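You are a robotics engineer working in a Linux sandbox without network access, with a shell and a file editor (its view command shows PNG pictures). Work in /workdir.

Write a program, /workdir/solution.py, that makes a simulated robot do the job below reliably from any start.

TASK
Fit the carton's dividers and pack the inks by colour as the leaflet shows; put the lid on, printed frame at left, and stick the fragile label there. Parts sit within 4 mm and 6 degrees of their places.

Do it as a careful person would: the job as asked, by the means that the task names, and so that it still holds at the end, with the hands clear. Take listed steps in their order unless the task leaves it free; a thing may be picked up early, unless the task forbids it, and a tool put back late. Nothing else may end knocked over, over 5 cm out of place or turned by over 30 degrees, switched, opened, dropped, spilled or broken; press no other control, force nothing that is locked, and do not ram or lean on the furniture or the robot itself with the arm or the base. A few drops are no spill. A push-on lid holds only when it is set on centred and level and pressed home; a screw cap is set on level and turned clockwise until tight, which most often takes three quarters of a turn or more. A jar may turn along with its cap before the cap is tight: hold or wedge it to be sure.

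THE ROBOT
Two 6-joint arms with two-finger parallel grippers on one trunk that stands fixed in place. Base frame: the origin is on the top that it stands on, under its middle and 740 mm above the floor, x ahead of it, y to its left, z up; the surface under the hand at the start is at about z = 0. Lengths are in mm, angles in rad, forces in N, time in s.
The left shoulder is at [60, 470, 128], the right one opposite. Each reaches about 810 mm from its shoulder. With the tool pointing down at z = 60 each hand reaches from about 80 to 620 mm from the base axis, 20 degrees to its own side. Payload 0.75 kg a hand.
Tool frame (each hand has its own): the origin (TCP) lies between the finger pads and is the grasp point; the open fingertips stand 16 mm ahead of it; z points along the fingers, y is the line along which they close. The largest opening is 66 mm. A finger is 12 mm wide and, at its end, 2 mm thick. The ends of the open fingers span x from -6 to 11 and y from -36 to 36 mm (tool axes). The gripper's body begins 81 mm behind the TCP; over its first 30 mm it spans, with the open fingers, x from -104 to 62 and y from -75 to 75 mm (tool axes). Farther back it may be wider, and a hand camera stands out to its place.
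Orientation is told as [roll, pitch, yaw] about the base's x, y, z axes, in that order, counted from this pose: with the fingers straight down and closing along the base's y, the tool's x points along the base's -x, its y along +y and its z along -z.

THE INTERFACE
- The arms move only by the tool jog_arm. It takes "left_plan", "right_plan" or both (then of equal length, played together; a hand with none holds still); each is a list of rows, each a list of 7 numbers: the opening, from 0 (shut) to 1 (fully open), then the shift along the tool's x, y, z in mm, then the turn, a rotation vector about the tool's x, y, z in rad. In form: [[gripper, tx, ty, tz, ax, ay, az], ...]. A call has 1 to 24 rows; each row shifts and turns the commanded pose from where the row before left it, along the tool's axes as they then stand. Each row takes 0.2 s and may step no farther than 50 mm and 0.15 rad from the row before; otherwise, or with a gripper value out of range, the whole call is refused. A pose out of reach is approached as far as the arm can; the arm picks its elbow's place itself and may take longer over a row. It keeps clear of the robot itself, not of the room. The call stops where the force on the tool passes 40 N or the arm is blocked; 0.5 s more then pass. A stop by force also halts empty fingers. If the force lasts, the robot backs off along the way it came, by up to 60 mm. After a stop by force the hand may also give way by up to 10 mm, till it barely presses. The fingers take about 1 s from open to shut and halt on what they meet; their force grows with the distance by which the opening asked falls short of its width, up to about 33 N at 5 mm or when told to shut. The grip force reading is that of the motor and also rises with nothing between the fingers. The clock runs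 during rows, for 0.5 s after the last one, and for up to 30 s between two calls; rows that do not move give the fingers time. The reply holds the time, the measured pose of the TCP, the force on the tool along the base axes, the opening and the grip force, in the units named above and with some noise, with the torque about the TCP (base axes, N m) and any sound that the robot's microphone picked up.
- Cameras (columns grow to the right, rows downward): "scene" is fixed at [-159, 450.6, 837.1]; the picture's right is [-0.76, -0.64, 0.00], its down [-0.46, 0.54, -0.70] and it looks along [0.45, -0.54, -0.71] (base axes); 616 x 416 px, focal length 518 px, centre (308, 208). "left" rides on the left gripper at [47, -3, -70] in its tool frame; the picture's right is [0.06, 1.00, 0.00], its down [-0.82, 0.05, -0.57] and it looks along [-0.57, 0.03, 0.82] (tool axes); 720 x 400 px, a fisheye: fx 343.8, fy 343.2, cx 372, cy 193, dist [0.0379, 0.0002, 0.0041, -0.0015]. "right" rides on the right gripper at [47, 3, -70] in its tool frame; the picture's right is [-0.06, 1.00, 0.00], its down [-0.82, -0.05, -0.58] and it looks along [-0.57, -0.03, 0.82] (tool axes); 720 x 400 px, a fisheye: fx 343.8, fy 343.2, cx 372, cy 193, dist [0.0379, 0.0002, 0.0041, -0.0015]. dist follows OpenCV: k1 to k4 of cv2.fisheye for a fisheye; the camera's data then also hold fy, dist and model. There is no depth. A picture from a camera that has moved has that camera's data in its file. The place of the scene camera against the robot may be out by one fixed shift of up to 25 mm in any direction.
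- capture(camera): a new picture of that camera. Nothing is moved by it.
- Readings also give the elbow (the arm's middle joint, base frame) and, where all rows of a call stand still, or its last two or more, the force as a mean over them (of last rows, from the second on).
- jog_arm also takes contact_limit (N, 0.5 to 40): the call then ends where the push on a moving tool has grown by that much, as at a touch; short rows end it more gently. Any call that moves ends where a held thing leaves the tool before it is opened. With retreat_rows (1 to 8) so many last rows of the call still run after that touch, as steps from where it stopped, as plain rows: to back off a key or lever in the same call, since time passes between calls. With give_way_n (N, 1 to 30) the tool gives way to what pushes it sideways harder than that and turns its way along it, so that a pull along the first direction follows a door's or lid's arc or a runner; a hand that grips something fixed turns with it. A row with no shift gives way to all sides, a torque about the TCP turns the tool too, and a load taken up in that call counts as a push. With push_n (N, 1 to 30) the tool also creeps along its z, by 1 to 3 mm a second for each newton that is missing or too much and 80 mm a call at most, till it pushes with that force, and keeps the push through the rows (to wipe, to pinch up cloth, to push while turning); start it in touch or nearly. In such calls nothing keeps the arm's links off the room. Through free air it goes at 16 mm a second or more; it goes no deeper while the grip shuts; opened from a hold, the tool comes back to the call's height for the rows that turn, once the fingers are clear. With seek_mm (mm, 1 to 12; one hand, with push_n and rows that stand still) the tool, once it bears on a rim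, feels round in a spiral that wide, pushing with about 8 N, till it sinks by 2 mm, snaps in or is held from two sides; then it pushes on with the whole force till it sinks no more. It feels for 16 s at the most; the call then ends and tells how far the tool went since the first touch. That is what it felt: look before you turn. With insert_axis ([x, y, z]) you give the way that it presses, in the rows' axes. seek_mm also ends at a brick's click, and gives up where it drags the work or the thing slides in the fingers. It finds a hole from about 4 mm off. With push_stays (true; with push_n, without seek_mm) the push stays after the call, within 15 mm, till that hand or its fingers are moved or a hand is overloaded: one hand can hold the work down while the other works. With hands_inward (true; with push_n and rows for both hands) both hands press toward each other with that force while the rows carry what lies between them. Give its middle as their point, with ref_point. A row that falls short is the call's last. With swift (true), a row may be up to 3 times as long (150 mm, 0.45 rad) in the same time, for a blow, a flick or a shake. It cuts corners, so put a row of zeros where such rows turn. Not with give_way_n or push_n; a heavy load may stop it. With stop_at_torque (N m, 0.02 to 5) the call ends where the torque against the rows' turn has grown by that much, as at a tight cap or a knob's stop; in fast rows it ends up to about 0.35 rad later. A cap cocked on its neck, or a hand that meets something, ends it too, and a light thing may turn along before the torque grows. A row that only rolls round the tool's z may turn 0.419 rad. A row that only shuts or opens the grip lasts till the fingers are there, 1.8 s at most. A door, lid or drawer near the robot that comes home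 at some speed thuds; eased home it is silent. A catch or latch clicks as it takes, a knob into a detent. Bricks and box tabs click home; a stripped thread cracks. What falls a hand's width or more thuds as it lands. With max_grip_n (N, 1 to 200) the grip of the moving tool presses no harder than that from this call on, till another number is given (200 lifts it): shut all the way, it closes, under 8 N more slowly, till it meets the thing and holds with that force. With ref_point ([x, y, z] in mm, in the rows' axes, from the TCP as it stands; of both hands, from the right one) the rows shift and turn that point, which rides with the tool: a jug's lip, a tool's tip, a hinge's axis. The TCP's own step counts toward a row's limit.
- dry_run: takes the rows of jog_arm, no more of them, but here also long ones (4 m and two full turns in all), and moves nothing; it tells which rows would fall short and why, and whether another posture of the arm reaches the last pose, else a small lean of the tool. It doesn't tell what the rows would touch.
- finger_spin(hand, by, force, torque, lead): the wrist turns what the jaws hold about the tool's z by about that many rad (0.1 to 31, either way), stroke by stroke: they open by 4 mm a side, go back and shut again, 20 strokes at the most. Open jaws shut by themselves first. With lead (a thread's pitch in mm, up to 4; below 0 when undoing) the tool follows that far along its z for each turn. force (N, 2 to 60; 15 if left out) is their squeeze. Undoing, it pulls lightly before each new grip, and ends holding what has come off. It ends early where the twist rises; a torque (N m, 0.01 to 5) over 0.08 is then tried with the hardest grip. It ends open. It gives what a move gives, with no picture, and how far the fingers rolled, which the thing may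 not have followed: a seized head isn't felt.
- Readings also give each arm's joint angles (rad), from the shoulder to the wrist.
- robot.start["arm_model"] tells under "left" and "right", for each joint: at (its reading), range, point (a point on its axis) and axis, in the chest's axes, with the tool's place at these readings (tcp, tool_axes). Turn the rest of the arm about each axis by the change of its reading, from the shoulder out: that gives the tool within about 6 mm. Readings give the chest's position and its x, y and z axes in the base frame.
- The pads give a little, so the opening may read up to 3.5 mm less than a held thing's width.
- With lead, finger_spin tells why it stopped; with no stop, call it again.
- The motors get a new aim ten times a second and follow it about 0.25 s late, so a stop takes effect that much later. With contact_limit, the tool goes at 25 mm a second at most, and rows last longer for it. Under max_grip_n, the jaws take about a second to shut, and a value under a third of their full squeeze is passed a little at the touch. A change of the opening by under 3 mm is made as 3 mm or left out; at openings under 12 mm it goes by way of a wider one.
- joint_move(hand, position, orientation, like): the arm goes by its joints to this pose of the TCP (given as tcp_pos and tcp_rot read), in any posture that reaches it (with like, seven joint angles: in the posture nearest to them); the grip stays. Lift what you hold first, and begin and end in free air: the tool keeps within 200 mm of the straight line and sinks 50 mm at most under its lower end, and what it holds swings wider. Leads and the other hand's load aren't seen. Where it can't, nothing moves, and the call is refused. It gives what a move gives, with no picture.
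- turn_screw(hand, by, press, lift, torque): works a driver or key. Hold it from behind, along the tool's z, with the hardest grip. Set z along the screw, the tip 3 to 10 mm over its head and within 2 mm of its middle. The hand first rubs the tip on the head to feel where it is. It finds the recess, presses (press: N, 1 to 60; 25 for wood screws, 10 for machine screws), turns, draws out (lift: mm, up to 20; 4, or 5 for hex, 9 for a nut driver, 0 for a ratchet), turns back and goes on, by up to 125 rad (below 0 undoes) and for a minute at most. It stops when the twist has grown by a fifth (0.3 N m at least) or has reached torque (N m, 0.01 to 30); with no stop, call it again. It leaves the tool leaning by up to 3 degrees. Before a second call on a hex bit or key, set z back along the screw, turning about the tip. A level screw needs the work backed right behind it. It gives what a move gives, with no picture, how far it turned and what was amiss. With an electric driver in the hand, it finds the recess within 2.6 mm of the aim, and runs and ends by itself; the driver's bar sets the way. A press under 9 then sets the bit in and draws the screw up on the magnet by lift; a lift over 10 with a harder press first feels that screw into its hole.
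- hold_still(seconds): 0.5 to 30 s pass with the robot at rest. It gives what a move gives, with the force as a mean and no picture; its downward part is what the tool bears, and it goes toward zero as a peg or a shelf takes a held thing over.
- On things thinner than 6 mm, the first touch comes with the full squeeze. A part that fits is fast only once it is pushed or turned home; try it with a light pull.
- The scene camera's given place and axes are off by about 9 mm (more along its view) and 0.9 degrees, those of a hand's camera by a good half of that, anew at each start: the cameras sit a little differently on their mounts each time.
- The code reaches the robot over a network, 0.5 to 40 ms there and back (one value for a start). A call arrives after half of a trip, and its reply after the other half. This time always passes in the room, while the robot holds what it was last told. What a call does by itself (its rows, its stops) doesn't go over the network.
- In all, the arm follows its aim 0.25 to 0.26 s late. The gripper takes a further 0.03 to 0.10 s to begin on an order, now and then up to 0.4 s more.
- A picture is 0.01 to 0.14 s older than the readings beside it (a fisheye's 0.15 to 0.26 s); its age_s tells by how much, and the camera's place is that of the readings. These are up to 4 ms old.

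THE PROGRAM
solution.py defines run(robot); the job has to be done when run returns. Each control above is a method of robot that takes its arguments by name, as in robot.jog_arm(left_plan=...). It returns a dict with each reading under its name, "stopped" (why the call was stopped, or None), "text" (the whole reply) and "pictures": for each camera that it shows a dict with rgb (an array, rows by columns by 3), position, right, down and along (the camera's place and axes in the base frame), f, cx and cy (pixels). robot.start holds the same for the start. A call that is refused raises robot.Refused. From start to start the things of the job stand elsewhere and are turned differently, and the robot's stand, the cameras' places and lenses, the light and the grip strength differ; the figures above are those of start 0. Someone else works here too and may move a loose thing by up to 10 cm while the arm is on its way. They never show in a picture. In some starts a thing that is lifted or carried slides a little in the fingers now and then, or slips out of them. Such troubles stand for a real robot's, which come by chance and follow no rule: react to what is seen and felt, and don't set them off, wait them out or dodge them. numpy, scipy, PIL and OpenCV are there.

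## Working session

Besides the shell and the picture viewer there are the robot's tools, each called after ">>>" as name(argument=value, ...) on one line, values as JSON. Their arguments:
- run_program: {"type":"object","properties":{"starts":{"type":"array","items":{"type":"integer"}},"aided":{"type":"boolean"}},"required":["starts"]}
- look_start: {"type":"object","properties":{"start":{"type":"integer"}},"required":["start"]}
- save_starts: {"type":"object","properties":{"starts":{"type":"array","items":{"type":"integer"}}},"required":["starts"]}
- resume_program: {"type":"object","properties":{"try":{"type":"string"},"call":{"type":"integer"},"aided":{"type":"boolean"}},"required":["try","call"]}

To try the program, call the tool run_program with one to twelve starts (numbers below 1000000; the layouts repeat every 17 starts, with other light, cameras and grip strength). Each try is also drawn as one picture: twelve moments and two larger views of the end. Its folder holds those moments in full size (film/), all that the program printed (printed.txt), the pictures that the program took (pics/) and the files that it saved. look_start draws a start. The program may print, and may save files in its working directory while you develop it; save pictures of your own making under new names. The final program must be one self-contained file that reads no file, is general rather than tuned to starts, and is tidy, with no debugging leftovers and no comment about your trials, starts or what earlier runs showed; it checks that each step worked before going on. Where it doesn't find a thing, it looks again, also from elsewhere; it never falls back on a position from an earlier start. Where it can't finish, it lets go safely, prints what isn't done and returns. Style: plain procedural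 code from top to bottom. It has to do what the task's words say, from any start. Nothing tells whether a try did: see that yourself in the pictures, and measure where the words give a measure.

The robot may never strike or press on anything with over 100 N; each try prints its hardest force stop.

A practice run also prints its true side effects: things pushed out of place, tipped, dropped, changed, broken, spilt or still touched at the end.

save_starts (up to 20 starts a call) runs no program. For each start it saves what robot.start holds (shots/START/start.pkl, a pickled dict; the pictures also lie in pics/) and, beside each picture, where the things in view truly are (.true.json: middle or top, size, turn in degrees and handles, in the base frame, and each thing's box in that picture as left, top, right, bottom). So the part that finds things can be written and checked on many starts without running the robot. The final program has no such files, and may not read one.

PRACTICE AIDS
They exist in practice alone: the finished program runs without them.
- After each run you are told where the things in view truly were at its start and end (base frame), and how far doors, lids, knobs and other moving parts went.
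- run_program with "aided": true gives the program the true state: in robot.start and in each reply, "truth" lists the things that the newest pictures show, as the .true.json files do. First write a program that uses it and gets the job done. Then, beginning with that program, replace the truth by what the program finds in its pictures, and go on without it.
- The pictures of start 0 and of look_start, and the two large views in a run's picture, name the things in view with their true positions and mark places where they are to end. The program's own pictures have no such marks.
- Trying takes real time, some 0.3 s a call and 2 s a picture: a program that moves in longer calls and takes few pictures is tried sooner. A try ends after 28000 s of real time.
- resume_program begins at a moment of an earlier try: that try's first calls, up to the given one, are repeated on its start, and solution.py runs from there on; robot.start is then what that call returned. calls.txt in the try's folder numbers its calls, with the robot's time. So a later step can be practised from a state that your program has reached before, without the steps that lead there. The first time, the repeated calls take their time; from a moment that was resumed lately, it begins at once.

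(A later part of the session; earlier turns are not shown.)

```bash
cd /workdir && cat src/30_cal.py src/40_plan.py
```

```text
# ---------------------------------------------------------------- calibration

def misfit(sighting, expected):
    """A sighting's distance from the pose expected in the camera's frame, in standard deviations."""
    if "weight" not in sighting:
        turn = sighting["seen_as"][:3, :3].T
        sway = np.r_[np.cross(inv(sighting["seen_as"])[:3, 3], turn.T).T, turn] * 0.002
        sighting["weight"] = inv(np.linalg.cholesky(sighting["covariance"] + sway @ sway.T + np.diag([0.3] * 3 + [4e-6] * 3)))
    return sighting["weight"] @ twist(inv(sighting["seen_as"]) @ expected)


def calibrate(sightings, marks):
    """Finds the arms' errors, and the places of the things in marks, that agree best with all sightings."""
    before = [thing["pose"] for thing in marks]

    def residuals(values):
        for hand, errors in zip(SIDE, np.split(values[:36], 2)):
            arms[hand]["errors"] = errors * ERROR_SPREAD
        for thing, old, (x, y, yaw) in zip(marks, before, values[36:].reshape(-1, 3)):
            thing["pose"] = old @ upright(10 * x, 10 * y, 0, 0.05 * yaw)
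        found = [values[:36], 0.1 * values[36:]]
        for sighting in sightings:
            shot = sighting["shot"]
            if sighting["thing"]["kind"] == "fingers":
                expected = inv(mount(shot["hand"], arms[shot["hand"]]["errors"]))
            else:
                expected = inv(camera(shot)) @ sighting["thing"]["pose"]
            found.append(misfit(sighting, expected))
        return np.concatenate(found)

    values = np.r_[arms["left"]["errors"] / ERROR_SPREAD, arms["right"]["errors"] / ERROR_SPREAD, np.zeros(3 * len(marks))]
    for loss in ("soft_l1", "cauchy"):
        values = least_squares(residuals, values, loss=loss, f_scale=2.5, max_nfev=12, ftol=1e-3).x
    return residuals(values)[len(values):].reshape(-1, 6)


def sight_fingers(shots):
    """The fingers stand still in a hand's pictures, so they show cleanly in the mean of these."""
    hand = shots[0]["hand"]
    image = np.minimum(np.mean([shot["lens"]["rgb"] for shot in shots], 0), 90).astype(np.float32)
    shot = dict(shots[0], image=image, free=np.pad(np.ones_like(image[3:-3, 3:-3, 0]), 3))
    fingers = {"kind": "fingers", "opening": shot["opening"]}
    return sight(shot, fingers, inv(mount(hand, arms[hand]["errors"])), (7, 7, 7, 0.02, 0.02, 0.02))


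# ---------------------------------------------------------------- keeping track of the things

def quality(sighting):
    """The share of a sighting's edge points that fit, marked down if little of the thing shows."""
    return sighting["fit"] * min(1, sighting["share"] / 0.45) if sighting else 0


def sight_at(shot, thing, place, doubt=3.0):
    """A sighting of a thing that stands upright near that place, or None."""
    return sight(shot, thing, inv(camera(shot)) @ place, (doubt, doubt, 1.5, 0.01, 0.01, doubt / 100), 0.005)


def standing(sightings, near):
    """The upright pose, as high as near, that agrees best with the sightings."""
    def residuals(values):
        return np.concatenate([misfit(sighting, inv(camera(sighting["shot"])) @ near @ upright(*values[:2], 0, values[2]))
                               for sighting in sightings] + [[values[2]]])
    x, y, yaw = least_squares(residuals, np.zeros(3), loss="soft_l1", f_scale=2.5).x
    return near @ upright(x, y, 0, yaw)


def put_at(thing, place):
    """Notes a thing's new pose; what sits in it goes along."""
    thing["pose"] = place
    for other in things:
        if other.get("holder") is thing:
            put_at(other, place @ other["seat"])


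def is_vacant(thing, place):
    """Whether a thing that seems to stand at a place is not just a part of some other thing there."""
    kind = KINDS[thing["kind"]]
    x, y, length, _ = kind["plan"][0]
    ridge = grid(x + np.linspace(-0.5, 0.5, 9) * length, np.array([y]), kind["levels"][-1] + 5)
    return np.median(gaps(carried(place, ridge), apart_from(thing))) > 8


def refresh(shot, thing, least):
    """Finds a thing in a picture: where it was, with at least that quality, or else clearly nearby.
    Tells whether that worked."""
    place, sighting = thing["pose"], sight_at(shot, thing, thing["pose"])
    first = quality(sighting)  # DEV
    if quality(sighting) < 0.85:
        other_place = search([shot], thing, place[:2, 3], (230, 230))
        other = sight_at(shot, thing, other_place, 5)
        if quality(other) > quality(sighting) + 0.08 and is_vacant(thing, standing([other], other_place)):
            place, sighting = other_place, other
    log("      refresh", thing["name"], "%.2f %.2f" % (first, quality(sighting)), "moved %.1f" % (distance(standing([sighting], place), thing["pose"]) if sighting else -1))
    if quality(sighting) < (least if distance(place, thing["pose"]) < 15 else 0.75):
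        return False
    put_at(thing, standing([sighting], place))
    return True


def redness(sighting, points):
    """How much redder than its ground the print at these points of a thing is; None if they are hidden."""
    shot = sighting["shot"]
    pixels = project(shot["lens"], carried(sighting["seen_as"], points))
    if np.mean(sample(shot["free"], pixels)) < 0.9:
        return None
    colours = sample(shot["image"], pixels) + 8
    return np.diff(np.percentile(np.log(colours[..., 0] / colours[..., 1]), [25, 90]))[0]


def print_side(sighting):
    """Above zero if the thing's red print shows on the side where it belongs, below zero if on the other."""
    if sighting["thing"]["kind"] == "carton":
        points, out = grid(np.arange(-84, 80, 1.5), np.arange(6, 30, 1.5), -46.5)[..., [0, 2, 1]], np.array([0, -1, 0])
    else:
        points, out = grid(np.arange(46, 86, 2), np.arange(-20, 21, 2), 50), UP
    eye, total = inv(sighting["seen_as"])[:3, 3], 0
    for sign in (1, -1):
        turn = np.array([sign, sign, 1])
        sight_line = eye - points.mean((0, 1)) * turn
        red = redness(sighting, points * turn)
        if red is not None and sight_line @ (out * turn) > 0.2 * norm(sight_line):
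            total += sign * np.clip(red / 0.04 - 2, -1, 1)
    return total


def add_things(kind, colour, count, shots):
    """Enters the things of a kind that the pictures show best, and gives their sightings."""
    known, tried = len(things), []
    while len(tried) < count + 2 and sum(len(seen) > 3 for _, seen in tried) < count:
        thing = {"kind": kind, "colour": colour, "name": colour + " ink" if kind == "bottle" else kind}
        thing["pose"] = search(shots, thing)
        seen = [sight_at(shot, thing, thing["pose"], 5) for shot in shots]
        tried.append((thing, [sighting for sighting in seen if quality(sighting) > 0.85]))
        things.append(thing)
    world.setdefault("dbg", []).append([len(t[1]) for t in tried])
    best = [(thing, seen) for thing, seen in sorted(tried, key=lambda pair: -len(pair[1]))[:count] if seen]
    things[known:] = [thing for thing, _ in best]
    if len(best) < count:
        raise Stuck("not found: " + tried[0][0]["name"])
    for thing, seen in best:
        thing["pose"] = standing(seen, thing["pose"])
    return [sighting for _, seen in best for sighting in seen]


def take_pictures(shift):
    shots = []
    for hand, side in SIDE.items():
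        for x, y, z, yaw, lean in SURVEY[hand]:
            travel(hand, pointing((x + shift, y - side * shift, z), yaw - side * shift / 100, lean))
            shots.append(capture(hand))
        park(hand)
    return shots


def read_table(shots):
    """Calibrates both arms and finds every thing of the job."""
    things[:] = [{"kind": "trunk", "pose": np.eye(4)}]
    sightings = [sight_fingers([shot for shot in shots if shot["hand"] == hand]) for hand in SIDE]
    calibrate(sightings, [])
    carton, rough = {"kind": "carton", "colour": "card"}, []
    for shot in shots:
        place = search([develop(shot)], carton)
        sighting = sight(shot, carton, inv(camera(shot)) @ place, (8, 8, 3, 0.06, 0.06, 0.08), 0.08)
        if quality(sighting) > 0.88:
            rough.append(sighting)
            carton.setdefault("pose", place)
    if len({sighting["shot"]["hand"] for sighting in rough}) < 2:
        raise Stuck("not found: carton")
    calibrate(sightings + rough, [carton])

    for kind, colour in (("carton", "card"), ("rack", "card"), ("label", "red"), ("lid", "white")):
        sightings += add_things(kind, colour, 1, shots)
        world[kind] = things[-1]
    calibrate(sightings, things[1:])
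    for thing in (world["carton"], world["lid"]):
        thing["print"] = sum(print_side(sighting) for sighting in sightings if sighting["thing"] is thing)
        if thing["print"] < 0:
            thing["pose"] = thing["pose"] @ upright(0, 0, 0, np.pi)
    world["label"]["pose"] = facing_like(world["label"]["pose"], upright(0, 0, 0, -np.pi / 2))
    world["feeder"] = {"kind": "feeder", "holder": world["label"], "seat": upright(0, 46, -KINDS["label"]["foot"])}
    things.append(world["feeder"])
    put_at(world["label"], world["label"]["pose"])
    for _, y, length, _ in KINDS["rack"]["plan"]:
        kind = "long divider" if length > 100 else "short divider"
        things.append({"kind": kind, "name": kind, "colour": "card", "pose": world["rack"]["pose"] @ upright(0, y, 0)})
    for colour in INK:
        add_things("bottle", colour, 2, shots)
    world["mat"] = {"kind": "mat", "colour": "navy"}
    world["mat"]["pose"] = search(shots, world["mat"], world["carton"]["pose"][:2, 3], (200, 300))


# ---------------------------------------------------------------- choosing grips, places and viewpoints

def comfort(hand, tool, opening, others, via=None):
    """How well a tool pose, reached by way of another, suits: the room round the hand, less marks for strain.
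    Below -50 if it won't do."""
    above = readings_for(hand, raised(tool, 10) if via is None else via)
    q, top = readings_for(hand, tool, above), readings_for(hand, lifted(hand, tool, 175))
    if not (within_limits(q) and within_limits(above) and within_limits(top)) or abs(q[5] - above[5]) > np.pi:
        return -1000
    centres, radii = hand_balls(tool, opening)
    room = min(np.min(gaps(centres, others) - radii), np.min(centres[:, 2] - radii))
    cramped = max(0, 6 - np.min(gaps(centres, [GUARD]) - radii))
    beyond = np.max(centres[:, 0] + radii - 0.4 * centres[:, 2] - FAR_EDGE)
    strain = 30 * max(0, 0.9 - above[2]) + 15 * max(0, 0.45 - abs(q[4])) + 0.3 * abs(q[5]) + 2 * abs(q[3])
    return min(room, 12) - 100 * (room < 0) - np.clip(beyond / 4, 0, 12) - 2.5 * cramped - strain


def gripping(point, yaw, lean, roll=0.0):
    """Tool pose with the middle of the pads at that point."""
    return pointing(point, yaw, lean) @ pose(turn=(0, 0, roll)) @ pose(-PAD)


def grips(thing):
    """The ways to handle a thing: tool poses in its own frame for taking and for putting it, and a mark for
    awkwardness. The label is pinched by a free corner, and laid with its far part touching down first."""
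    kind, both = thing["kind"], (0, np.pi)
    if kind == "label":
        return [(gripping((-13 * side, -27, 0), side * (yaw - np.pi / 2) + np.pi / 2, lean, roll),
                 gripping((-10 * side, -28, 12), side * (yaw + 0.016 - np.pi / 2) + np.pi / 2, 1.15, roll), 4 * yaw + 40 * (1.4 - lean))
                for side in (1, -1) for yaw in (0.3, 0.55, 0.8, 1.05) for lean in (1.4, 1.22) for roll in (-np.pi / 2, np.pi / 2)]
    if kind == "bottle" and thing.get("askew"):
        return [(gripping((0, 0, 68), 0, lean * way),) * 2 + (10 * abs(lean - 0.87),)
                for way in (1, -1) for lean in (0.1, 0.45, 0.8, 1.05, 1.3, 1.57, 1.95)]
    if kind == "bottle":
        ways = [((0, 0, 68), 0, lean) for lean in (-0.4, 0, 0.2, 0.4, 0.6)]
    elif kind == "long divider":
        ways = [((0, 0, 37), 0, lean) for lean in (0.3, 0.6)]
    elif kind == "short divider":
        ways = [((x, 0, 38), 0, lean) for x in (-21, 21) for lean in (0, 0.3, 0.6)]
    elif kind == "lid":
        ways = [((x, 0, 68), yaw, lean) for x in (0, -16, 16) for yaw in both for lean in (0, 0.25, 0.5, 0.75)]
    else:
        ways = [((0, y, 45), yaw, lean) for y in (-45, 45) for yaw in both for lean in (0, 0.3, 0.6)]
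    return [(gripping(*way), gripping(*way), 8 * abs(way[2]) + abs(way[0][0]) / 4) for way in ways]


def alike(kind):
    """The turns after which a thing looks the same."""
    count = 18 if kind == "bottle" else 2 if "divider" in kind else 1
    return [upright(0, 0, 0, 2 * np.pi * k / count) for k in range(count)]


def way_in(way, goal):
    """The poses by which a thing comes to its goal."""
    return [raised(goal @ pose((x, 0, 0), (0, -tilt, 0)), z) for x, z, tilt in way]


def putting_comfort(hand, thing, goal, grip):
    kind, tool = KINDS[thing["kind"]], raised(goal @ grip, 5 if thing["kind"] == "label" else 0)
    return comfort(hand, tool, kind["width"] + 10, apart_from(thing), way_in(kind["way_in"], goal)[0] @ grip)


def choose(thing, goal):
    """The best hand and grip for bringing a thing to a goal, and which way round to count it at both ends.
    Grips like those that have failed on it are marked down. For a fallen thing the fingers may brush its neighbours."""
    kind, best = KINDS[thing["kind"]], {"mark": -135 if thing.get("askew") else -50}
    others, turns = [other for other in things if other is not thing], alike(thing["kind"])
    for hand in SIDE:
        for grip, putting_grip, awkward in grips(thing):
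            tools = [thing["pose"] @ turn @ grip for turn in turns]
            taking = [comfort(hand, tool, gape(thing), others, raised(tool, kind["rise"]))
                      - 6 * sum(distance(tool, failed) < 25 for failed in thing.get("failed", [])) for tool in tools]
            if max(taking) + 12 < best["mark"]:
                continue
            putting = [putting_comfort(hand, thing, goal @ turn, putting_grip) for turn in turns]
            mark = max(taking) + max(putting) - awkward
            if mark > best["mark"]:
                best = {"mark": mark, "thing": thing, "hand": hand, "grip": grip, "putting grip": putting_grip,
                        "turn from": turns[np.argmax(taking)], "turn to": turns[np.argmax(putting)]}
    return best


def gape(thing):
    """How wide the fingers open to take a thing."""
    return KINDS[thing["kind"]]["width"] + (16 if thing["kind"] == "label" else 24)


def room_for(thing, place, others):
    """How far from the others a thing would stand at a place."""
    _, _, length, width, rounding, _ = KINDS[thing["kind"]]["bodies"][0]
    foot = grid(np.linspace(-0.5, 0.5, 9) * length, np.linspace(-0.5, 0.5, 5) * width, 0)
    return gaps(carried(place, foot), others).min() - rounding


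def carton_goal():
    """Where to pack the carton: on the mat, its print toward the robot, clear of things, in easy reach of both
    arms, and where it leaves the way to the label open once its lid is on."""
    carton, lid, (mat_x, mat_y) = world["carton"], world["lid"], world["mat"]["pose"][:2, 3]
    places = [upright(mat_x + x, mat_y + y, 3, -np.pi / 2) for x in (-35, -20, -5, 10) for y in range(-80, 81, 10)]
    marks = [min(room_for(carton, place, apart_from(carton)), 25) - norm(place[:2, 3] - (260, -15)) / 8 for place in places]
    everything = list(things)
    for k, place in enumerate(places):
        closed = dict(lid, pose=raised(place, LID_SEAT))
        things[:] = [things[0], world["rack"], world["label"], world["feeder"]]
        marks[k] += max(choose(lid, closed["pose"])["mark"], -10) / 3
        things.append(closed)
        marks[k] += choose(world["label"], label_goal(closed))["mark"]
    things[:] = everything
    return places[np.argmax(marks)]


def label_goal(lid):
    return lid["pose"] @ upright(FRAME_X, 0, LID[2])


def free_places(thing, room):
    """The poses on the table in which a thing would have that much room all round, the nearest first."""
    others = apart_from(thing) + [world["mat"], GUARD]
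    places = [upright(x, y, 0, yaw) for x in range(140, 441, 30) for y in range(-460, 221, 30) for yaw in np.arange(8) * np.pi / 4]
    return sorted((place for place in places if room_for(thing, place, others) > room), key=lambda place: distance(place, thing["pose"]))


def stopover(thing, goal):
    """A free place on the table to which a thing can be brought, and from there on to its goal."""
    best = (-50, None)
    for place in free_places(thing, 12):
        start, thing["pose"] = thing["pose"], place
        onward = choose(thing, goal)["mark"]
        thing["pose"] = start
        if onward > best[0]:
            best = max(best, (min(onward, choose(thing, place)["mark"]), place), key=lambda pair: pair[0])
        if best[0] > 8:
            break
    if best[1] is None:
        raise Stuck("no grip reaches the " + thing["name"])
    return best[1]


def viewpoint(hand, point, reach, yaw, lean):
    """The tool pose from which the camera sees a point between the open fingers, that far away."""
    return pointing(point, yaw, lean) @ pose(-carried(mount(hand, arms[hand]["errors"]), reach * np.array([0, -0.1, 1])))


def views(hand, point, nearest, yaw):
    """Takes pictures of a point, as many as are asked for: from close by, then from farther off and from other sides."""
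    arms[hand]["opening"] = FULL_OPENING
    for reach, side in ((nearest, 0), (290, 0), (290, 1.6), (330, -1.6), (330, np.pi)):
        ways = [(turn, lean) for turn in np.radians(np.arange(-180, 180, 20)) for lean in (0, 0.25, 0.5)]
        tools = [viewpoint(hand, point, reach, yaw + side + turn, lean) for turn, lean in ways]
        marks = [comfort(hand, tool, FULL_OPENING, things) - 5 * abs(turn) - 14 * lean for tool, (turn, lean) in zip(tools, ways)]
        if max(marks) > -50 and travel(hand, tools[np.argmax(marks)]):
            yield develop(capture(hand))


def find_fallen(thing):
    """Finds a bottle or the lid however it has come to lie. Pictures round its last place, or else of the whole
    table, give a guess; pictures round that guess settle it. Gives the last picture."""
    wide = False
    for _ in range(6):
        last, hand = middle_of(thing), "left" if thing["pose"][1, 3] > 60 else "right"
        shots = [develop(shot) for shot in take_pictures(0)] if wide else list(views(hand, last, 220, SIDE[hand] * 0.9))
        for shot in shots: keep("fallen", shot, thing)
        place, fit = search_askew(shots, thing, 250 if wide else 100)
        log("NOTE askew", thing["name"], len(shots), "fit %.2f" % fit, carried(place, UP * 39), "tilt %.0f yaw %.0f" % (np.degrees(np.arccos(place[2, 2])), np.degrees(np.arctan2(place[1, 2], place[0, 2]))))
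        truth_dump(thing)
        if fit > 0.2:
            thing.update(pose=facing_like(place, thing["pose"]), askew=True)
        settled = not wide and norm(middle_of(thing) - last) < 60
        if settled and fit > 1:
            if place[2, 2] > 0.96 and place[2, 3] < 8 and not in_carton(place[:3, 3], 99):
                thing.update(pose=upright(*middle_of(thing)[:2], 0, heading(thing["pose"])), askew=False)
            return shots[-1]
        wide = settled
    raise Stuck("lost sight of the " + thing["name"])


def look_at(hand, thing, yaw=None, least=0.62):
    """Finds a thing anew, and gives the picture."""
    yaw, thing["seen by"] = heading(tool_now(hand)) + np.pi if yaw is None else yaw, hand
    for shot in views(hand, middle_of(thing, 0.8), KINDS[thing["kind"]]["view"], yaw):
        keep("look", shot, thing)
        if refresh(shot, thing, least):
            return shot
    if thing["kind"] not in ("bottle", "lid"):
        raise Stuck("lost sight of the " + thing["name"])
    return find_fallen(thing)


def watch(hand, point, reach, attempt=0):
    """Takes a picture, from the side, of what the other hand does at that point; each attempt from another angle."""
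    yaws = np.roll((1.0, 1.2, 1.4, 1.7, 2.0, 0.6), 3 * (attempt % 2))
    posts = [viewpoint(hand, point, reach, SIDE[hand] * yaw, lean) for yaw in yaws for lean in (0.5, 0.35)]
    marks = [comfort(hand, post, FULL_OPENING, things) + min(0, hand_gap(post, tool_now(OTHER[hand])) - 40) - k
             for k, post in enumerate(posts)]
    arms[hand]["opening"] = FULL_OPENING
    if max(marks) > -50 and distance(tool_now(hand), posts[np.argmax(marks)]) > 15:
        travel(hand, posts[np.argmax(marks)], make_way=False)
    return develop(capture(hand))
```

```bash
cd /workdir && cat src/50_do.py src/60_label.py
```

```text
# ---------------------------------------------------------------- taking and putting

def is_still_there(hand, thing):
    """Checks, just before a grip, that the thing has not been moved since it was looked at."""
    shot = watch(OTHER[hand], thing["pose"][:3, 3], 220) if thing["kind"] == "label" else develop(capture(hand))
    keep("hover", shot, thing)
    sighting = sight_at(shot, thing, thing["pose"], 2)
    log("      hover", thing["name"], sighting and ("%.2f %.2f" % (sighting["fit"], sighting["share"]), twist(inv(thing["pose"]) @ standing([sighting], thing["pose"]))[[0, 1, 5]] * (1, 1, 57)))
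    return bool(sighting) and sighting["fit"] > 0.55 and distance(standing([sighting], thing["pose"]), thing["pose"]) < 6


def close_on(plan, check):
    """Brings the open fingers round the thing, with or without a last check, and shuts them. Tells whether they hold it."""
    hand, thing, kind = plan["hand"], plan["thing"], KINDS[plan["thing"]["kind"]]
    target = thing["pose"] @ plan["turn from"] @ plan["grip"]
    ready, arms[hand]["opening"] = target @ pose((0, 0, -33)), gape(thing)
    height = kind["carry"] if thing["kind"] == "label" else 130
    if not travel(hand, ready, height) or (check and not is_still_there(hand, thing)):
        return False
    approach(hand, ready, target)
    miss = twist(inv(target) @ tool_now(hand))
    if np.all(np.abs(miss[:3]) < (4, 5, 5)):
        width = set_fingers(hand, 0, max_grip_n=33 if thing.get("askew") else kind["squeeze"])
        log("take", thing["name"], hand, "mark %.0f lean %.1f" % (plan["mark"], np.arccos(-plan["grip"][2, 2])), width, miss[:3])
        if 0.4 * kind["width"] - 0.3 < width < kind["width"] + 2.5:
            plan.update(held=inv(plan["putting grip"] @ pose((miss[0], 0, miss[2]), (0, miss[4], 0))), width=width)
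            return True
        set_fingers(hand, gape(thing))
    log("NOTE miss", miss)
    slide(hand, ready)
    return False


def take(thing, goal):
    """Grips a thing so that it can be brought to a goal, and lifts it. Gives the plan, with the thing's pose
    in the tool frame."""
    for _ in range(8):
        plan, before, askew = choose(thing, goal), thing["pose"], thing.get("askew")
        if "hand" not in plan and askew:
            break
        if "hand" not in plan:
            move(thing, stopover(thing, goal))
            continue
        hand, target = plan["hand"], before @ plan["turn from"] @ plan["grip"]
        if not askew:
            look_at(hand, thing, SIDE[hand] * 1.2 if thing["kind"] == "label" else heading(target) + np.pi)
            if thing.get("askew"):
                raise Slipped(hand)
        if distance(thing["pose"], before) > 10:
            log("MOVED", thing["name"], before[:2, 3], thing["pose"][:2, 3])
            continue
        if close_on(plan, not askew):
            plan["from"], arms[hand]["holds"], thing["askew"] = thing["pose"], plan, False
            thing.pop("holder", None)
            slide(hand, raised(tool_now(hand), KINDS[thing["kind"]]["rise"]), 8)
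            return plan
        log("RETAKE", thing["name"])
        thing.setdefault("failed", []).append(target)
        if askew:
            raise Slipped(hand)
    raise Stuck("could not grip the " + thing["name"])


def bring(plan, way, goal):
    """Carries the held thing to where its way into a goal begins. Tells whether it got there."""
    return travel(plan["hand"], way_in(way, goal)[0] @ inv(plan["held"]), KINDS[plan["thing"]["kind"]]["carry"])


def line_up(hand, start, end, tolerance):
    """Comes down from one pose to another, and over again while the tool ends beside it by more than a tolerance
    that grows from try to try. Tells whether the way is free."""
    for again in range(6):
        if again:
            slide(hand, start)
        free = approach(hand, start, end)
        log("      e0", (tool_now(hand) - end)[:3, 3])
        if not free or norm((tool_now(hand) - end)[:2, 3]) < tolerance + 0.2 * again:
            break
    return free


def lower(plan, way, goal):
    """Lowers the held thing into its goal, till it is pressed down there or rests on something else.
    Gives the height at which it stays."""
    hand = plan["hand"]
    tools = [place @ inv(plan["held"]) for place in way_in(way, goal) + [raised(goal, -7)]]
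    free = approach(hand, *tools[:2]) if way is SET_DOWN else line_up(hand, *tools[:2], 1.7)
    for start, end in zip(tools[1:], tools[2:]):
        free = free and approach(hand, start, end, 0)
    height = (tool_now(hand) @ plan["held"] - goal)[2, 3]
    log("   lower", "end", (tool_now(hand) @ plan["held"] - goal)[:2, 3], "height %.1f" % height)
    ease(hand)
    return height


def let_go(hand):
    kind, arms[hand]["holds"] = arms[hand]["holds"]["thing"]["kind"], None
    set_fingers(hand, KINDS[kind]["width"] + 10)
    slide(hand, raised(tool_now(hand), 28))


def put_down(plan, place, turn):
    """Stands the held thing at a place outside the carton, and lets go of it."""
    for sidestep in SIDESTEPS[2:]:
        goal = pose((*sidestep, 0)) @ place @ turn
        if not bring(plan, SET_DOWN, goal):
            raise Stuck("could not put the " + plan["thing"]["name"] + " down")
        if lower(plan, SET_DOWN, goal) < (10 if "divider" in plan["thing"]["kind"] else 25):
            break
    let_go(plan["hand"])
    put_at(plan["thing"], place)


def recover(hand, thing):
    """Finds a thing that has slipped out of a hand or has got away from it."""
    plan, arms[hand]["holds"] = arms[hand]["holds"], None
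    log("SLIPPED", thing["name"], plan and ((tool_now(hand) @ plan["held"])[:3, 3], plan["from"][:3, 3]))
    if plan and thing["kind"] != "label":
        lost_at = tool_now(hand) @ plan["held"]
        put_at(thing, upright(*lost_at[:2, 3], KINDS[thing["kind"]]["foot"], heading(lost_at)))
        world["knocked"] = True
    if thing["kind"] in ("bottle", "lid"):
        find_fallen(thing)
    else:
        look_at(hand, thing, least=0.75)


def move(thing, goal):
    """Stands a thing elsewhere on the table."""
    for _ in range(5):
        try:
            plan = take(thing, goal)
            put_down(plan, goal, plan["turn to"])
        except Slipped as slip:
            recover(slip.args[0], thing)
            continue
        look_at(plan["hand"], thing)
        probe(plan, "done")
        if norm((thing["pose"] - goal)[:2, 3]) < 30 and not thing["askew"]:
            return
    raise Stuck("could not move the " + thing["name"])


def stand_up(thing):
    """Stands a thing that lies askew on its foot again, at a place nearby that has room for a leaning hand."""
    places = (free_places(thing, 40) or free_places(thing, 10))[:160:7]
    if not places:
        raise Stuck("no room to stand the " + thing["name"] + " up")
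    move(thing, max(places, key=lambda place: choose(thing, place)["mark"]))


# ---------------------------------------------------------------- fitting things in

def measure_held(plan, shot, eye):
    """Finds how a divider or the lid sits in the fingers, where a knock may have turned it. Eye is the tool's pose
    in the camera's frame."""
    thing, best = plan["thing"], None
    if "divider" in thing["kind"]:
        face = grid(np.linspace(-30, 30, 12), np.linspace(12, 30, 4), 0)[..., [0, 2, 1]].reshape(-1, 3)
        shot = likeness(shot, project(shot["lens"], carried(eye @ plan["held"], face)))
        thing = {**thing, "gripped at": inv(plan["held"])[0, 3]}
    for turn in (0, 0.18, -0.18, 0.36, -0.36):
        if quality(best) < 0.65:
            guess = eye @ pose(PAD, (0, turn, 0)) @ pose(-PAD) @ plan["held"]
            best = max(best, sight(shot, thing, guess, (3, 1, 5, 0.01, 0.08, 0.01)), key=quality)
    log("      in hand %.2f" % quality(best), best and twist(inv(eye @ plan["held"]) @ best["seen_as"]) * (1, 1, 1, 57, 57, 57))
    if quality(best) > 0.5:
        plan["held"] = inv(eye) @ best["seen_as"]


def measure_label(plan, shot, eye):
    """Finds how the label sits in the fingers. On its way it stands out flat, in the plane of the pads."""
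    grip, corner = plan["grip"], carried(plan["grip"], PAD)
    level = gripping(corner, np.arctan2(grip[1, 2], grip[0, 2]), np.pi / 2, np.sign(grip[2, 1]) * np.pi / 2)
    sighting = sight(shot, plan["thing"], eye @ inv(level), (5, 5, 3, 0.05, 0.05, 0.08))
    if quality(sighting) < 0.4:
        raise Slipped(plan["hand"])
    off = level @ inv(eye) @ sighting["seen_as"]
    shift = (plan["putting grip"] @ inv(level))[:3, :3] @ (carried(off, corner) - corner)
    log("      in hand %.2f" % quality(sighting), shift, np.degrees(heading(off)), "azimuth", np.arctan2(grip[1, 2], grip[0, 2]))
    plan["held"] = inv(plan["putting grip"]) @ upright(*corner + shift, heading(off)) @ pose(-corner)


def observe(plan, base, attempt):
    """Lets the free hand look at the held thing over its base, and notes where the two truly are.
    Tells whether the base is still about where it was."""
    hand, kind, before = plan["hand"], plan["thing"]["kind"], base["pose"]
    shot = watch(OTHER[hand], carried(before, UP * 60), 290, attempt)
    keep("watch", shot, base, plan)
    if not refresh(shot, base, 0.45):
        look_at(OTHER[hand], base)
        return False
    seen, shifted = base["pose"], distance(base["pose"], before)
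    put_at(base, seen @ plan.setdefault("bias", inv(seen) @ before if shifted < 4 else np.eye(4)))
    if shifted < 12 and kind != "bottle":
        eye = inv(camera(shot)) @ seen @ inv(base["pose"]) @ tool_now(hand)
        probe(plan, "before")
        (measure_label if kind == "label" else measure_held)(plan, shot, eye)
    return shifted < 12


def hover(plan, base, seat):
    """Holds the thing over its seat, wherever the base has got to. Tells whether the hand can go on from there."""
    def reaches():
        return putting_comfort(plan["hand"], plan["thing"], base["pose"] @ seat @ plan["turn to"], inv(plan["held"])) > -125

    for attempt in range(4):
        if not (reaches() and bring(plan, KINDS[plan["thing"]["kind"]]["way_in"], base["pose"] @ seat @ plan["turn to"])):
            break
        if observe(plan, base, attempt):
            return reaches()
        log("MOVED", base["name"], base["pose"][:2, 3])
    return False


def insert(plan, seat):
    """Lowers the held thing into its seat in the carton, trying again where it comes down on a rim.
    A bottle may have swung in the fingers then, so it is soon given up to be gripped anew."""
    carton, is_bottle = world["carton"], plan["thing"]["kind"] == "bottle"
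    for sidestep in SIDESTEPS[:2] if is_bottle else SIDESTEPS:
        if not hover(plan, carton, seat):
            break
        probe(plan, "over")
        goal = pose((*sidestep, 0)) @ carton["pose"] @ seat @ plan["turn to"]
        if lower(plan, KINDS[plan["thing"]["kind"]]["way_in"], goal) < (15 if is_bottle else 9):
            return True
        log("BLOCKED", plan["thing"]["name"])
        probe(plan, "blocked")
        slide(plan["hand"], raised(tool_now(plan["hand"]), 25), 8)
    return False


def is_seated(hand, thing, base, degrees=6):
    """Whether the thing is seen within 4 mm and that many degrees of its seat; in doubt the hand looks from other sides.
    It can't lie below its seat, nor can a divider shift along its length."""
    top, yaw = UP * KINDS[thing["kind"]]["bodies"][-1][5], heading(tool_now(hand)) + np.pi
    for turn in (0, 1.2, -1.2):
        shot = look_at(hand, base, yaw + turn)
        keep("seated", shot, thing)
        expected = inv(camera(shot)) @ thing["pose"]
        sighting = sight(shot, thing, expected, (0.1 if "divider" in thing["kind"] else 2, 2, 5, 0.03, 0.03, 0.02))
        log("      seated %.2f" % quality(sighting), sighting and twist(inv(expected) @ sighting["seen_as"]) * (1, 1, 1, 57, 57, 57))
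        if quality(sighting) > 0.55 and not thing.get("askew"):
            off = inv(expected) @ sighting["seen_as"]
            x, y, z = carried(off, top) - top
            if max(abs(x), abs(y), z) < 4 and norm(twist(off)[3:]) < np.radians(degrees):
                return True
        log("NOTE doubt", thing["name"])
    return False


def fit_in(thing, seat):
    """Brings a thing to its seat in the carton, and checks that it sits there. Gives up a bottle that has fallen over."""
    carton = world["carton"]
    for _ in range(7):
        if thing.get("askew"):
            if thing["kind"] == "bottle":
                return False
            stand_up(thing)
        try:
            hand = choose(thing, carton["pose"] @ seat).get("hand", "left")
            if carton["seen by"] != hand:
                look_at(hand, carton)
            plan = take(thing, carton["pose"] @ seat)
            if not insert(plan, seat):
                log("NOTE put back", thing["name"])
                put_down(plan, plan["from"], plan["turn from"])
                continue
        except Slipped as slip:
            recover(slip.args[0], thing)
            continue
        let_go(plan["hand"])
        thing.update(holder=carton, seat=seat @ plan["turn to"])
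        put_at(carton, carton["pose"])
        seated = is_seated(plan["hand"], thing, thing if thing["kind"] == "lid" else carton)
        probe(plan, "done")
        if seated:
            return True
        log("UNSEATED", thing["name"])
    raise Stuck("could not fit the " + thing["name"])


def square_dividers():
    """A falling bottle can turn a short divider in its slot. Shutting the fingers on it sets it square again."""
    for short in [thing for thing in things if thing["kind"] == "short divider"]:
        plan = choose(short, short["pose"])
        for _ in range(3):
            if "hand" not in plan or is_seated(plan["hand"], short, world["carton"], 3.5):
                break
            log("NOTE square")
            if close_on(plan, False):
                arms[plan["hand"]]["holds"] = plan
                let_go(plan["hand"])
    truth_dump(short)


def pack_inks():
    """Fills the cells as the leaflet shows. A bottle that has fallen over on the table waits till the others have made
    room round it; one that has fallen on the carton is taken off at once."""
    bottles = [thing for thing in things if thing["kind"] == "bottle"]
    seats = [(colour, upright(x, y, FLOOR)) for x, y, colour in CELLS]
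    for _ in range(40):
        ready = [(i, k) for i, (colour, _) in enumerate(seats) for k, bottle in enumerate(bottles)
                 if bottle["colour"] == colour and not bottle.get("askew")]
        on_top = [bottle for bottle in bottles if bottle.get("askew") and middle_of(bottle)[2] > 35]
        if on_top:
            stand_up(on_top[0])
        elif world.pop("knocked", False):
            square_dividers()
        elif not ready:
            find_fallen(bottles[0])
            stand_up(bottles[0])
        elif fit_in(bottles[ready[0][1]], seats[ready[0][0]][1]):
            del seats[ready[0][0]], bottles[ready[0][1]]
        if not seats:
            return
    raise Stuck("could not pack the " + bottles[0]["name"])


# ---------------------------------------------------------------- the label

def fingertip(point, yaw, lean):
    """Tool pose with the lower corner of the shut fingers' tip at that point."""
    return pointing(point, yaw, lean) @ pose((-8, 0, -15.5))


def pressing(hand, frame, spots, leans, other_tool):
    """The handiest tool poses, all turned alike, for pressing on these spots of a frame beside the other tool."""
    others = apart_from(world["label"])
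    ways = [[frame @ fingertip((x, y, 0), yaw, lean) for x, y in spots]
            for yaw in np.radians(np.arange(0, 360, 30)) for lean in leans]
    return max(ways, key=lambda tools: min(comfort(hand, raised(tool, 10), 0, others) + min(hand_gap(tool, other_tool, 6), 25)
                                           for tool in tools))


def press(hand, tool):
    """Sets the shut fingertips down at a pose, and leaves them pressing there."""
    arms[hand]["opening"] = 0
    if not travel(hand, raised(tool, 35), 150, make_way=False):
        raise Stuck("could not press on the lid")
    approach(hand, raised(tool, 35), raised(tool, 12))
    slide(hand, raised(tool, -8), 4, 0)
    log("   pin", hand, (tool_now(hand) - tool)[:3, 3], joints(hand))


def lay_label():
    """Takes the label from its feeder and holds it down in the lid's frame. Gives the plan."""
    label, lid = world["label"], world["lid"]
    for _ in range(3):
        try:
            plan = take(label, label_goal(lid))
            probe(plan, "lifted")
            if not hover(plan, lid, inv(lid["pose"]) @ label_goal(lid)):
                break
            line_up(plan["hand"], *(place @ inv(plan["held"]) for place in way_in(KINDS["label"]["way_in"], label_goal(lid))), 1.1)
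            return plan
        except Slipped as slip:
            recover(slip.args[0], label)
    raise Stuck("could not bring the label to the lid")


def rub_down(place):
    """The left hand presses the label on all over, while the right one keeps the lid from tipping."""
    spots = sorted(((x, y) for x in (-14, 0, 14) for y in range(-30, 31, 15)), key=lambda spot: np.hypot(*spot))
    hold, = pressing("right", place, [(60 - FRAME_X, 0)], (0.6, 0.8), place @ fingertip((14, 0, 0), 0, 0.2))
    dabs = pressing("left", place, spots, (0.15, 0.35), hold)
    press("right", hold)
    press("left", dabs[0])
    for last, dab in zip(dabs, dabs[1:]):
        follow("left", [raised(last, z) for z in (3, 14)], 0)
        slide("left", raised(dab, 14))
        follow("left", [raised(dab, z) for z in (7, 0, -7, -7)], 0)
    for hand in SIDE:
        slide(hand, raised(tool_now(hand), 35))


def stick_label():
    """One hand lays the label in the lid's frame and the other pins it while the first lets go; then it is pressed on."""
    label, lid, plan = world["label"], world["lid"], lay_label()
    hand, helper, goal, tool = plan["hand"], OTHER[plan["hand"]], label_goal(lid), tool_now(plan["hand"])
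    del world["feeder"]["holder"]
    log("   laid", twist(inv(goal) @ tool @ plan["held"]) * (1, 1, 1, 57, 57, 57))
    pin, = pressing(helper, goal, [(-0.5 * carried(plan["grip"], PAD)[0], 10)], (0.35, 0.55), tool)
    press(helper, pin)
    log("   pinned", twist(inv(goal) @ tool_now(hand) @ plan["held"]) * (1, 1, 1, 57, 57, 57))
    arms[hand]["holds"] = None
    set_fingers(hand, 6)
    back = -tool[:3, 2] * (1, 1, 0) / norm(tool[:2, 2])
    slide(hand, pose(32 * back + UP) @ tool, 3, 0)
    slide(hand, pose(50 * back + 50 * UP) @ tool)
    slide(helper, raised(pin, 25))
    label.update(pose=goal, holder=lid, seat=inv(lid["pose"]) @ goal)
    park(helper)
    park(hand)
    rub_down(goal)
    seated = is_seated("left", label, lid)
    probe(plan, "done")
    if not seated:
        raise Stuck("the label does not sit in its frame")
```

```bash
cd /workdir && cat src/90_run.py src/95_dev.py; cat dev/x13.py; cat dev/z14.py; cat dev/k.py; cat dev/ed.py
```

```text
# ---------------------------------------------------------------- the job

def survey():
    for shift in (0, 20, -20):
        shots = take_pictures(shift)
        dump("survey", shots)
        try:
            return read_table(shots)
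        except Stuck as trouble:
            print("Looking again;", trouble)
    raise Stuck("the things of the job were not all found")


def pack(undone):
    """Does the job step by step, and strikes each step off the list."""
    survey()
    log("survey", world["dbg"], world["carton"]["print"], world["lid"]["print"])
    checkpoint("survey")
    carton, lid = world["carton"], world["lid"]
    move(carton, carton_goal())
    long, *shorts = [thing for thing in things if "divider" in thing["kind"]]
    fit_in(long, upright(0, 0, FLOOR))
    for short, x in zip(shorts, (PITCH, 0, -PITCH)):
        fit_in(short, upright(x, 0, FLOOR, np.pi / 2))
    undone.remove("dividers")
    checkpoint("dividers")
    pack_inks()
    undone.remove("inks")
    checkpoint("bottles")
    truth_dump()
    fit_in(lid, upright(0, 0, LID_SEAT))
    things[:] = apart_from(carton) + [lid]
    undone.remove("lid")
    checkpoint("lid")
    stick_label()
    undone.remove("label")


def clear_away(robot):
    """Puts back whatever a hand still holds, and takes both hands out of the way."""
    for hand in sorted(SIDE, key=lambda hand: not arms[hand]["holds"]):
        try:
            plan = arms[hand]["holds"]
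            if plan:
                put_down(plan, plan["from"], plan["turn from"])
            park(hand)
        except (Stuck, Slipped, robot.Refused):
            print("The", hand, "hand could not be cleared away.")


def run(robot):
    dev_start(robot)
    world.update(robot=robot, reply=robot.start)
    for hand in SIDE:
        arms[hand] = {"errors": np.zeros(18), "gain": np.float32(1), "opening": FULL_OPENING, "holds": None,
                      "at": np.zeros(6), "way": np.zeros(6)}
        take_bearings(hand)
    undone = ["dividers", "inks", "lid", "label"]
    try:
        clear_away(robot)
        pack(undone)
    except (Stuck, Slipped, robot.Refused) as trouble:
        print("Not done:", ", ".join(undone), "-", trouble)
        log("STUCK", trouble)
    clear_away(robot)
    truth_dump()


# ---- DEV ONLY
import pickle, signal, time, copy
def dev_start(robot):
    signal.alarm(9000)
    np.set_printoptions(precision=1, suppress=True, linewidth=200)
    world["calls"] = 0
def log(*a):
    if "reply" in world and "robot" in world:
        with open("log.txt", "a") as f:
            print("%5.0f" % world["reply"].get("clock", 0), *a, file=f)
def checkpoint(name):
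    log("CHECK", name)
    pickle.dump(({k: v for k, v in world.items() if k not in ("robot", "reply")}, arms, things), open("state_%s.pkl" % name, "wb"))
NAMES = {"carton": "shallow carton", "lid": "carton lid", "label": "fragile label"}
def dump(name, data):
    data = {"shots": [dict(s, pic=s["lens"]) for s in data], "truth": world["robot"].start.get("truth")}
    pickle.dump(data, open("data.pkl", "wb"))
def keep(tag, shot, thing, plan=None):
    world["calls"] += 1
    pickle.dump(dict(shot={k: v for k, v in shot.items() if k not in ("image", "free")}, tag=tag, arms=arms, things=things, thing=thing, plan=plan,
                     tool=plan and tool_now(plan["hand"]), clock=world["reply"]["clock"]), open("k%03d_%s.pkl" % (world["calls"], tag), "wb"))
def truth_now():
    if not world["robot"].start.get("truth"):
        return []
    if world.get("tclock") != world["reply"]["clock"]:
        world["truth"], world["tclock"] = world["robot"].capture(camera="scene").get("truth") or [], world["reply"]["clock"]
    return world["truth"]
def truth_dump(thing=None):
    T = truth_now()
    C = [t for t in T if t["name"] == "shallow carton"]
    if thing:
        U = [t for t in T if t["name"].startswith(NAMES.get(thing["kind"], thing["name"])) and (thing["kind"] != "bottle" or t["tilt"] > 3 or norm(t["centre"] - middle_of(thing)) < 40)]
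        off = C[0]["centre"] - carried(world["carton"]["pose"], UP * 27.5) if C else 0
        return log("   TRUE", [(t["centre"] - off, round(t["yaw"] - (C[0]["yaw"] + 90 if C and "div" in t["name"] else 0)), t["tilt"]) for t in U])
    for t in T:
        if any(k in t["name"] for k in ("ink b", "divider", "carton", "label")):
            log("T", t["name"], t["centre"], t["yaw"], t["tilt"])
def probe(plan, tag):
    T = truth_now()
    if not T:
        return
    thing, hand = plan["thing"], plan["hand"]
    est = thing["pose"] if tag == "done" else tool_now(hand) @ plan["held"]
    name = NAMES.get(thing["kind"], thing["name"])
    U = [t for t in T if t["name"].startswith(name)]
    C = [t for t in T if t["name"] == "shallow carton"]
    if not U:
        return log("   ", tag, "not in view")
    u = min(U, key=lambda t: norm(carried(est, UP * t["size"][2] / 2) - t["centre"]))
    d = u["centre"] - carried(est, UP * u["size"][2] / 2)
    c = C[0]["centre"] - carried(world["carton"]["pose"], UP * 27.5) if C else np.zeros(3)
    log("   ", tag, "true-est", d - c, "yaw %.0f" % (0 if "ink" in name else wrapped(u["yaw"] - np.degrees(heading(est)), 180)), "tilt", u["tilt"], "| carton", c)

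real_run = globals().get("run")
def run(robot):
    import traceback
    try:
        real_run(robot)
    except Exception as e:
        log("STUCK crash", repr(e)[:200]); log(traceback.format_exc()); print("CRASH", repr(e)[:80])

# ---- EXPERIMENT: let go of some things on the way to practise the recovery
_take_route = take_route
DROP = np.random.default_rng(int(time.time() * 1000) % 100000)
def take_route(hand, path):
    plan = arms[hand]["holds"]
    thing = plan and plan["thing"]
    if not plan or thing["kind"] not in ("bottle", "lid") or thing.get("dropped"):
        return _take_route(hand, path)
    local = [(inv(world["carton"]["pose"]) @ true_tool(hand, q, arms[hand]["errors"]) @ plan["held"])[:3, 3] for q in path]
    over = [k for k, p in enumerate(local) if abs(p[0]) < 94 and abs(p[1]) < 46]
    if not over or over[0] == 0:
        return _take_route(hand, path)
    thing["dropped"] = True
    if thing["kind"] == "bottle" and DROP.random() > 0.4:
        return _take_route(hand, path)
    at = int(DROP.integers(0, len(path) + 2))
    def feed():
        for k, q in enumerate(path + path[-1:] * 3):
            if k >= at: arms[hand]["opening"] = plan["width"] + 12
            yield q
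    log("NOTE DROP", thing["name"], at, len(path), local[min(at, len(local) - 1)])
    drive(hand, feed())
    raise Slipped(hand)
exec(open('/workdir/dev/k.py').read())
def group(run,t):
    D=[d for d in kfiles(run,'fallen',t-1,t+1)];shots=[d['shot'] for d in D];d=kload(D[0]['file'])
    thing=[x for x in things if x.get('name')==d['thing']['name'] and np.allclose(x['pose'],d['thing']['pose'])][0]
    return shots,thing
if len(sys.argv)<2:
  ims=[]
  for run,t,p in (('034_start0',801,(89,-47,0)),('034_start3',602,(333,36,3)),('034_start4',356,(320,-280,0)),('034_start0',452,(390,-257,0)),('034_start1',514,(300,-155,0))):
    shots,thing=group(run,t)
    for sh in shots[:5]:
        im=around(dict(shot=dict(sh,lens=dict(sh['lens'],rgb=sh['image'].clip(0,255).astype(np.uint8))),clock=t,tag=''),np.add(p,(0,0,40)),35,50,2)
        m=np.dstack([has_colour(sh['image'],c) for c in ('white',thing['colour'],'glass')]).astype(np.uint8)*255
        ims+=[im,around(dict(shot=dict(sh,lens=dict(sh['lens'],rgb=m)),clock=t,tag=''),np.add(p,(0,0,40)),35,50,2)]
  show(ims,10)
__name__='x';exec(open('/workdir/dev/off.py').read())
for f in ('40_plan','50_do','60_label','95_dev'): exec(open(f'/workdir/src/{f}.py').read())
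def kload(f):
    d=pickle.load(open(f,'rb'));arms.update(d['arms']);things[:]=d['things'];d['shot']=develop(d['shot'])
    for t in things+[d['thing']]:
        if t['kind']=='fallen bottle': t.update(kind='bottle',askew=True,pose=t['pose']@np.array([[0,0,1,-39],[0,1,0,0],[-1,0,0,19],[0,0,0,1.]]))
        if t['kind']=='carton': world['carton']=t
    return d
def kfiles(run,tag='',a=0,b=1e9):
    for f in sorted(glob.glob(f'/workdir/runs/{run}/k*{tag}.pkl')):
        d=kload(f)
        if a<=d['clock']<=b: d['file']=f;yield d
def around(d,point,w=100,h=70,z=3):
    u,v=pixels_of(d['shot'],np.array([point],float))[0].astype(int);im=np.pad(np.asarray(d['shot']['lens']['rgb']),((300,300),(300,300),(0,0)))
    im=cv2.resize(im[v+300-h:v+300+h,u+300-w:u+300+w][::-1,::-1],None,fx=z,fy=z,interpolation=cv2.INTER_CUBIC).copy()
    cv2.putText(im,'%d %s'%(d['clock'],d['tag']),(3,14),0,.5,(255,255,0),1);return im
def sub(f,a,b):
    f='/workdir/src/'+f;s=open(f).read(); assert s.count(a)==1,(f,a,s.count(a)); open(f,'w').write(s.replace(a,b))
def func(f,name,new):
    import re
    f='/workdir/src/'+f;s=open(f).read();a=s.index('def %s('%name);m=re.search(r'\n\n\n(?=\S)',s[a:]);b=a+m.start() if m else len(s.rstrip('\n'))
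    open(f,'w').write(s[:a]+new.strip('\n')+s[b:] if new else s[:a]+s[b:].lstrip('\n'))
```

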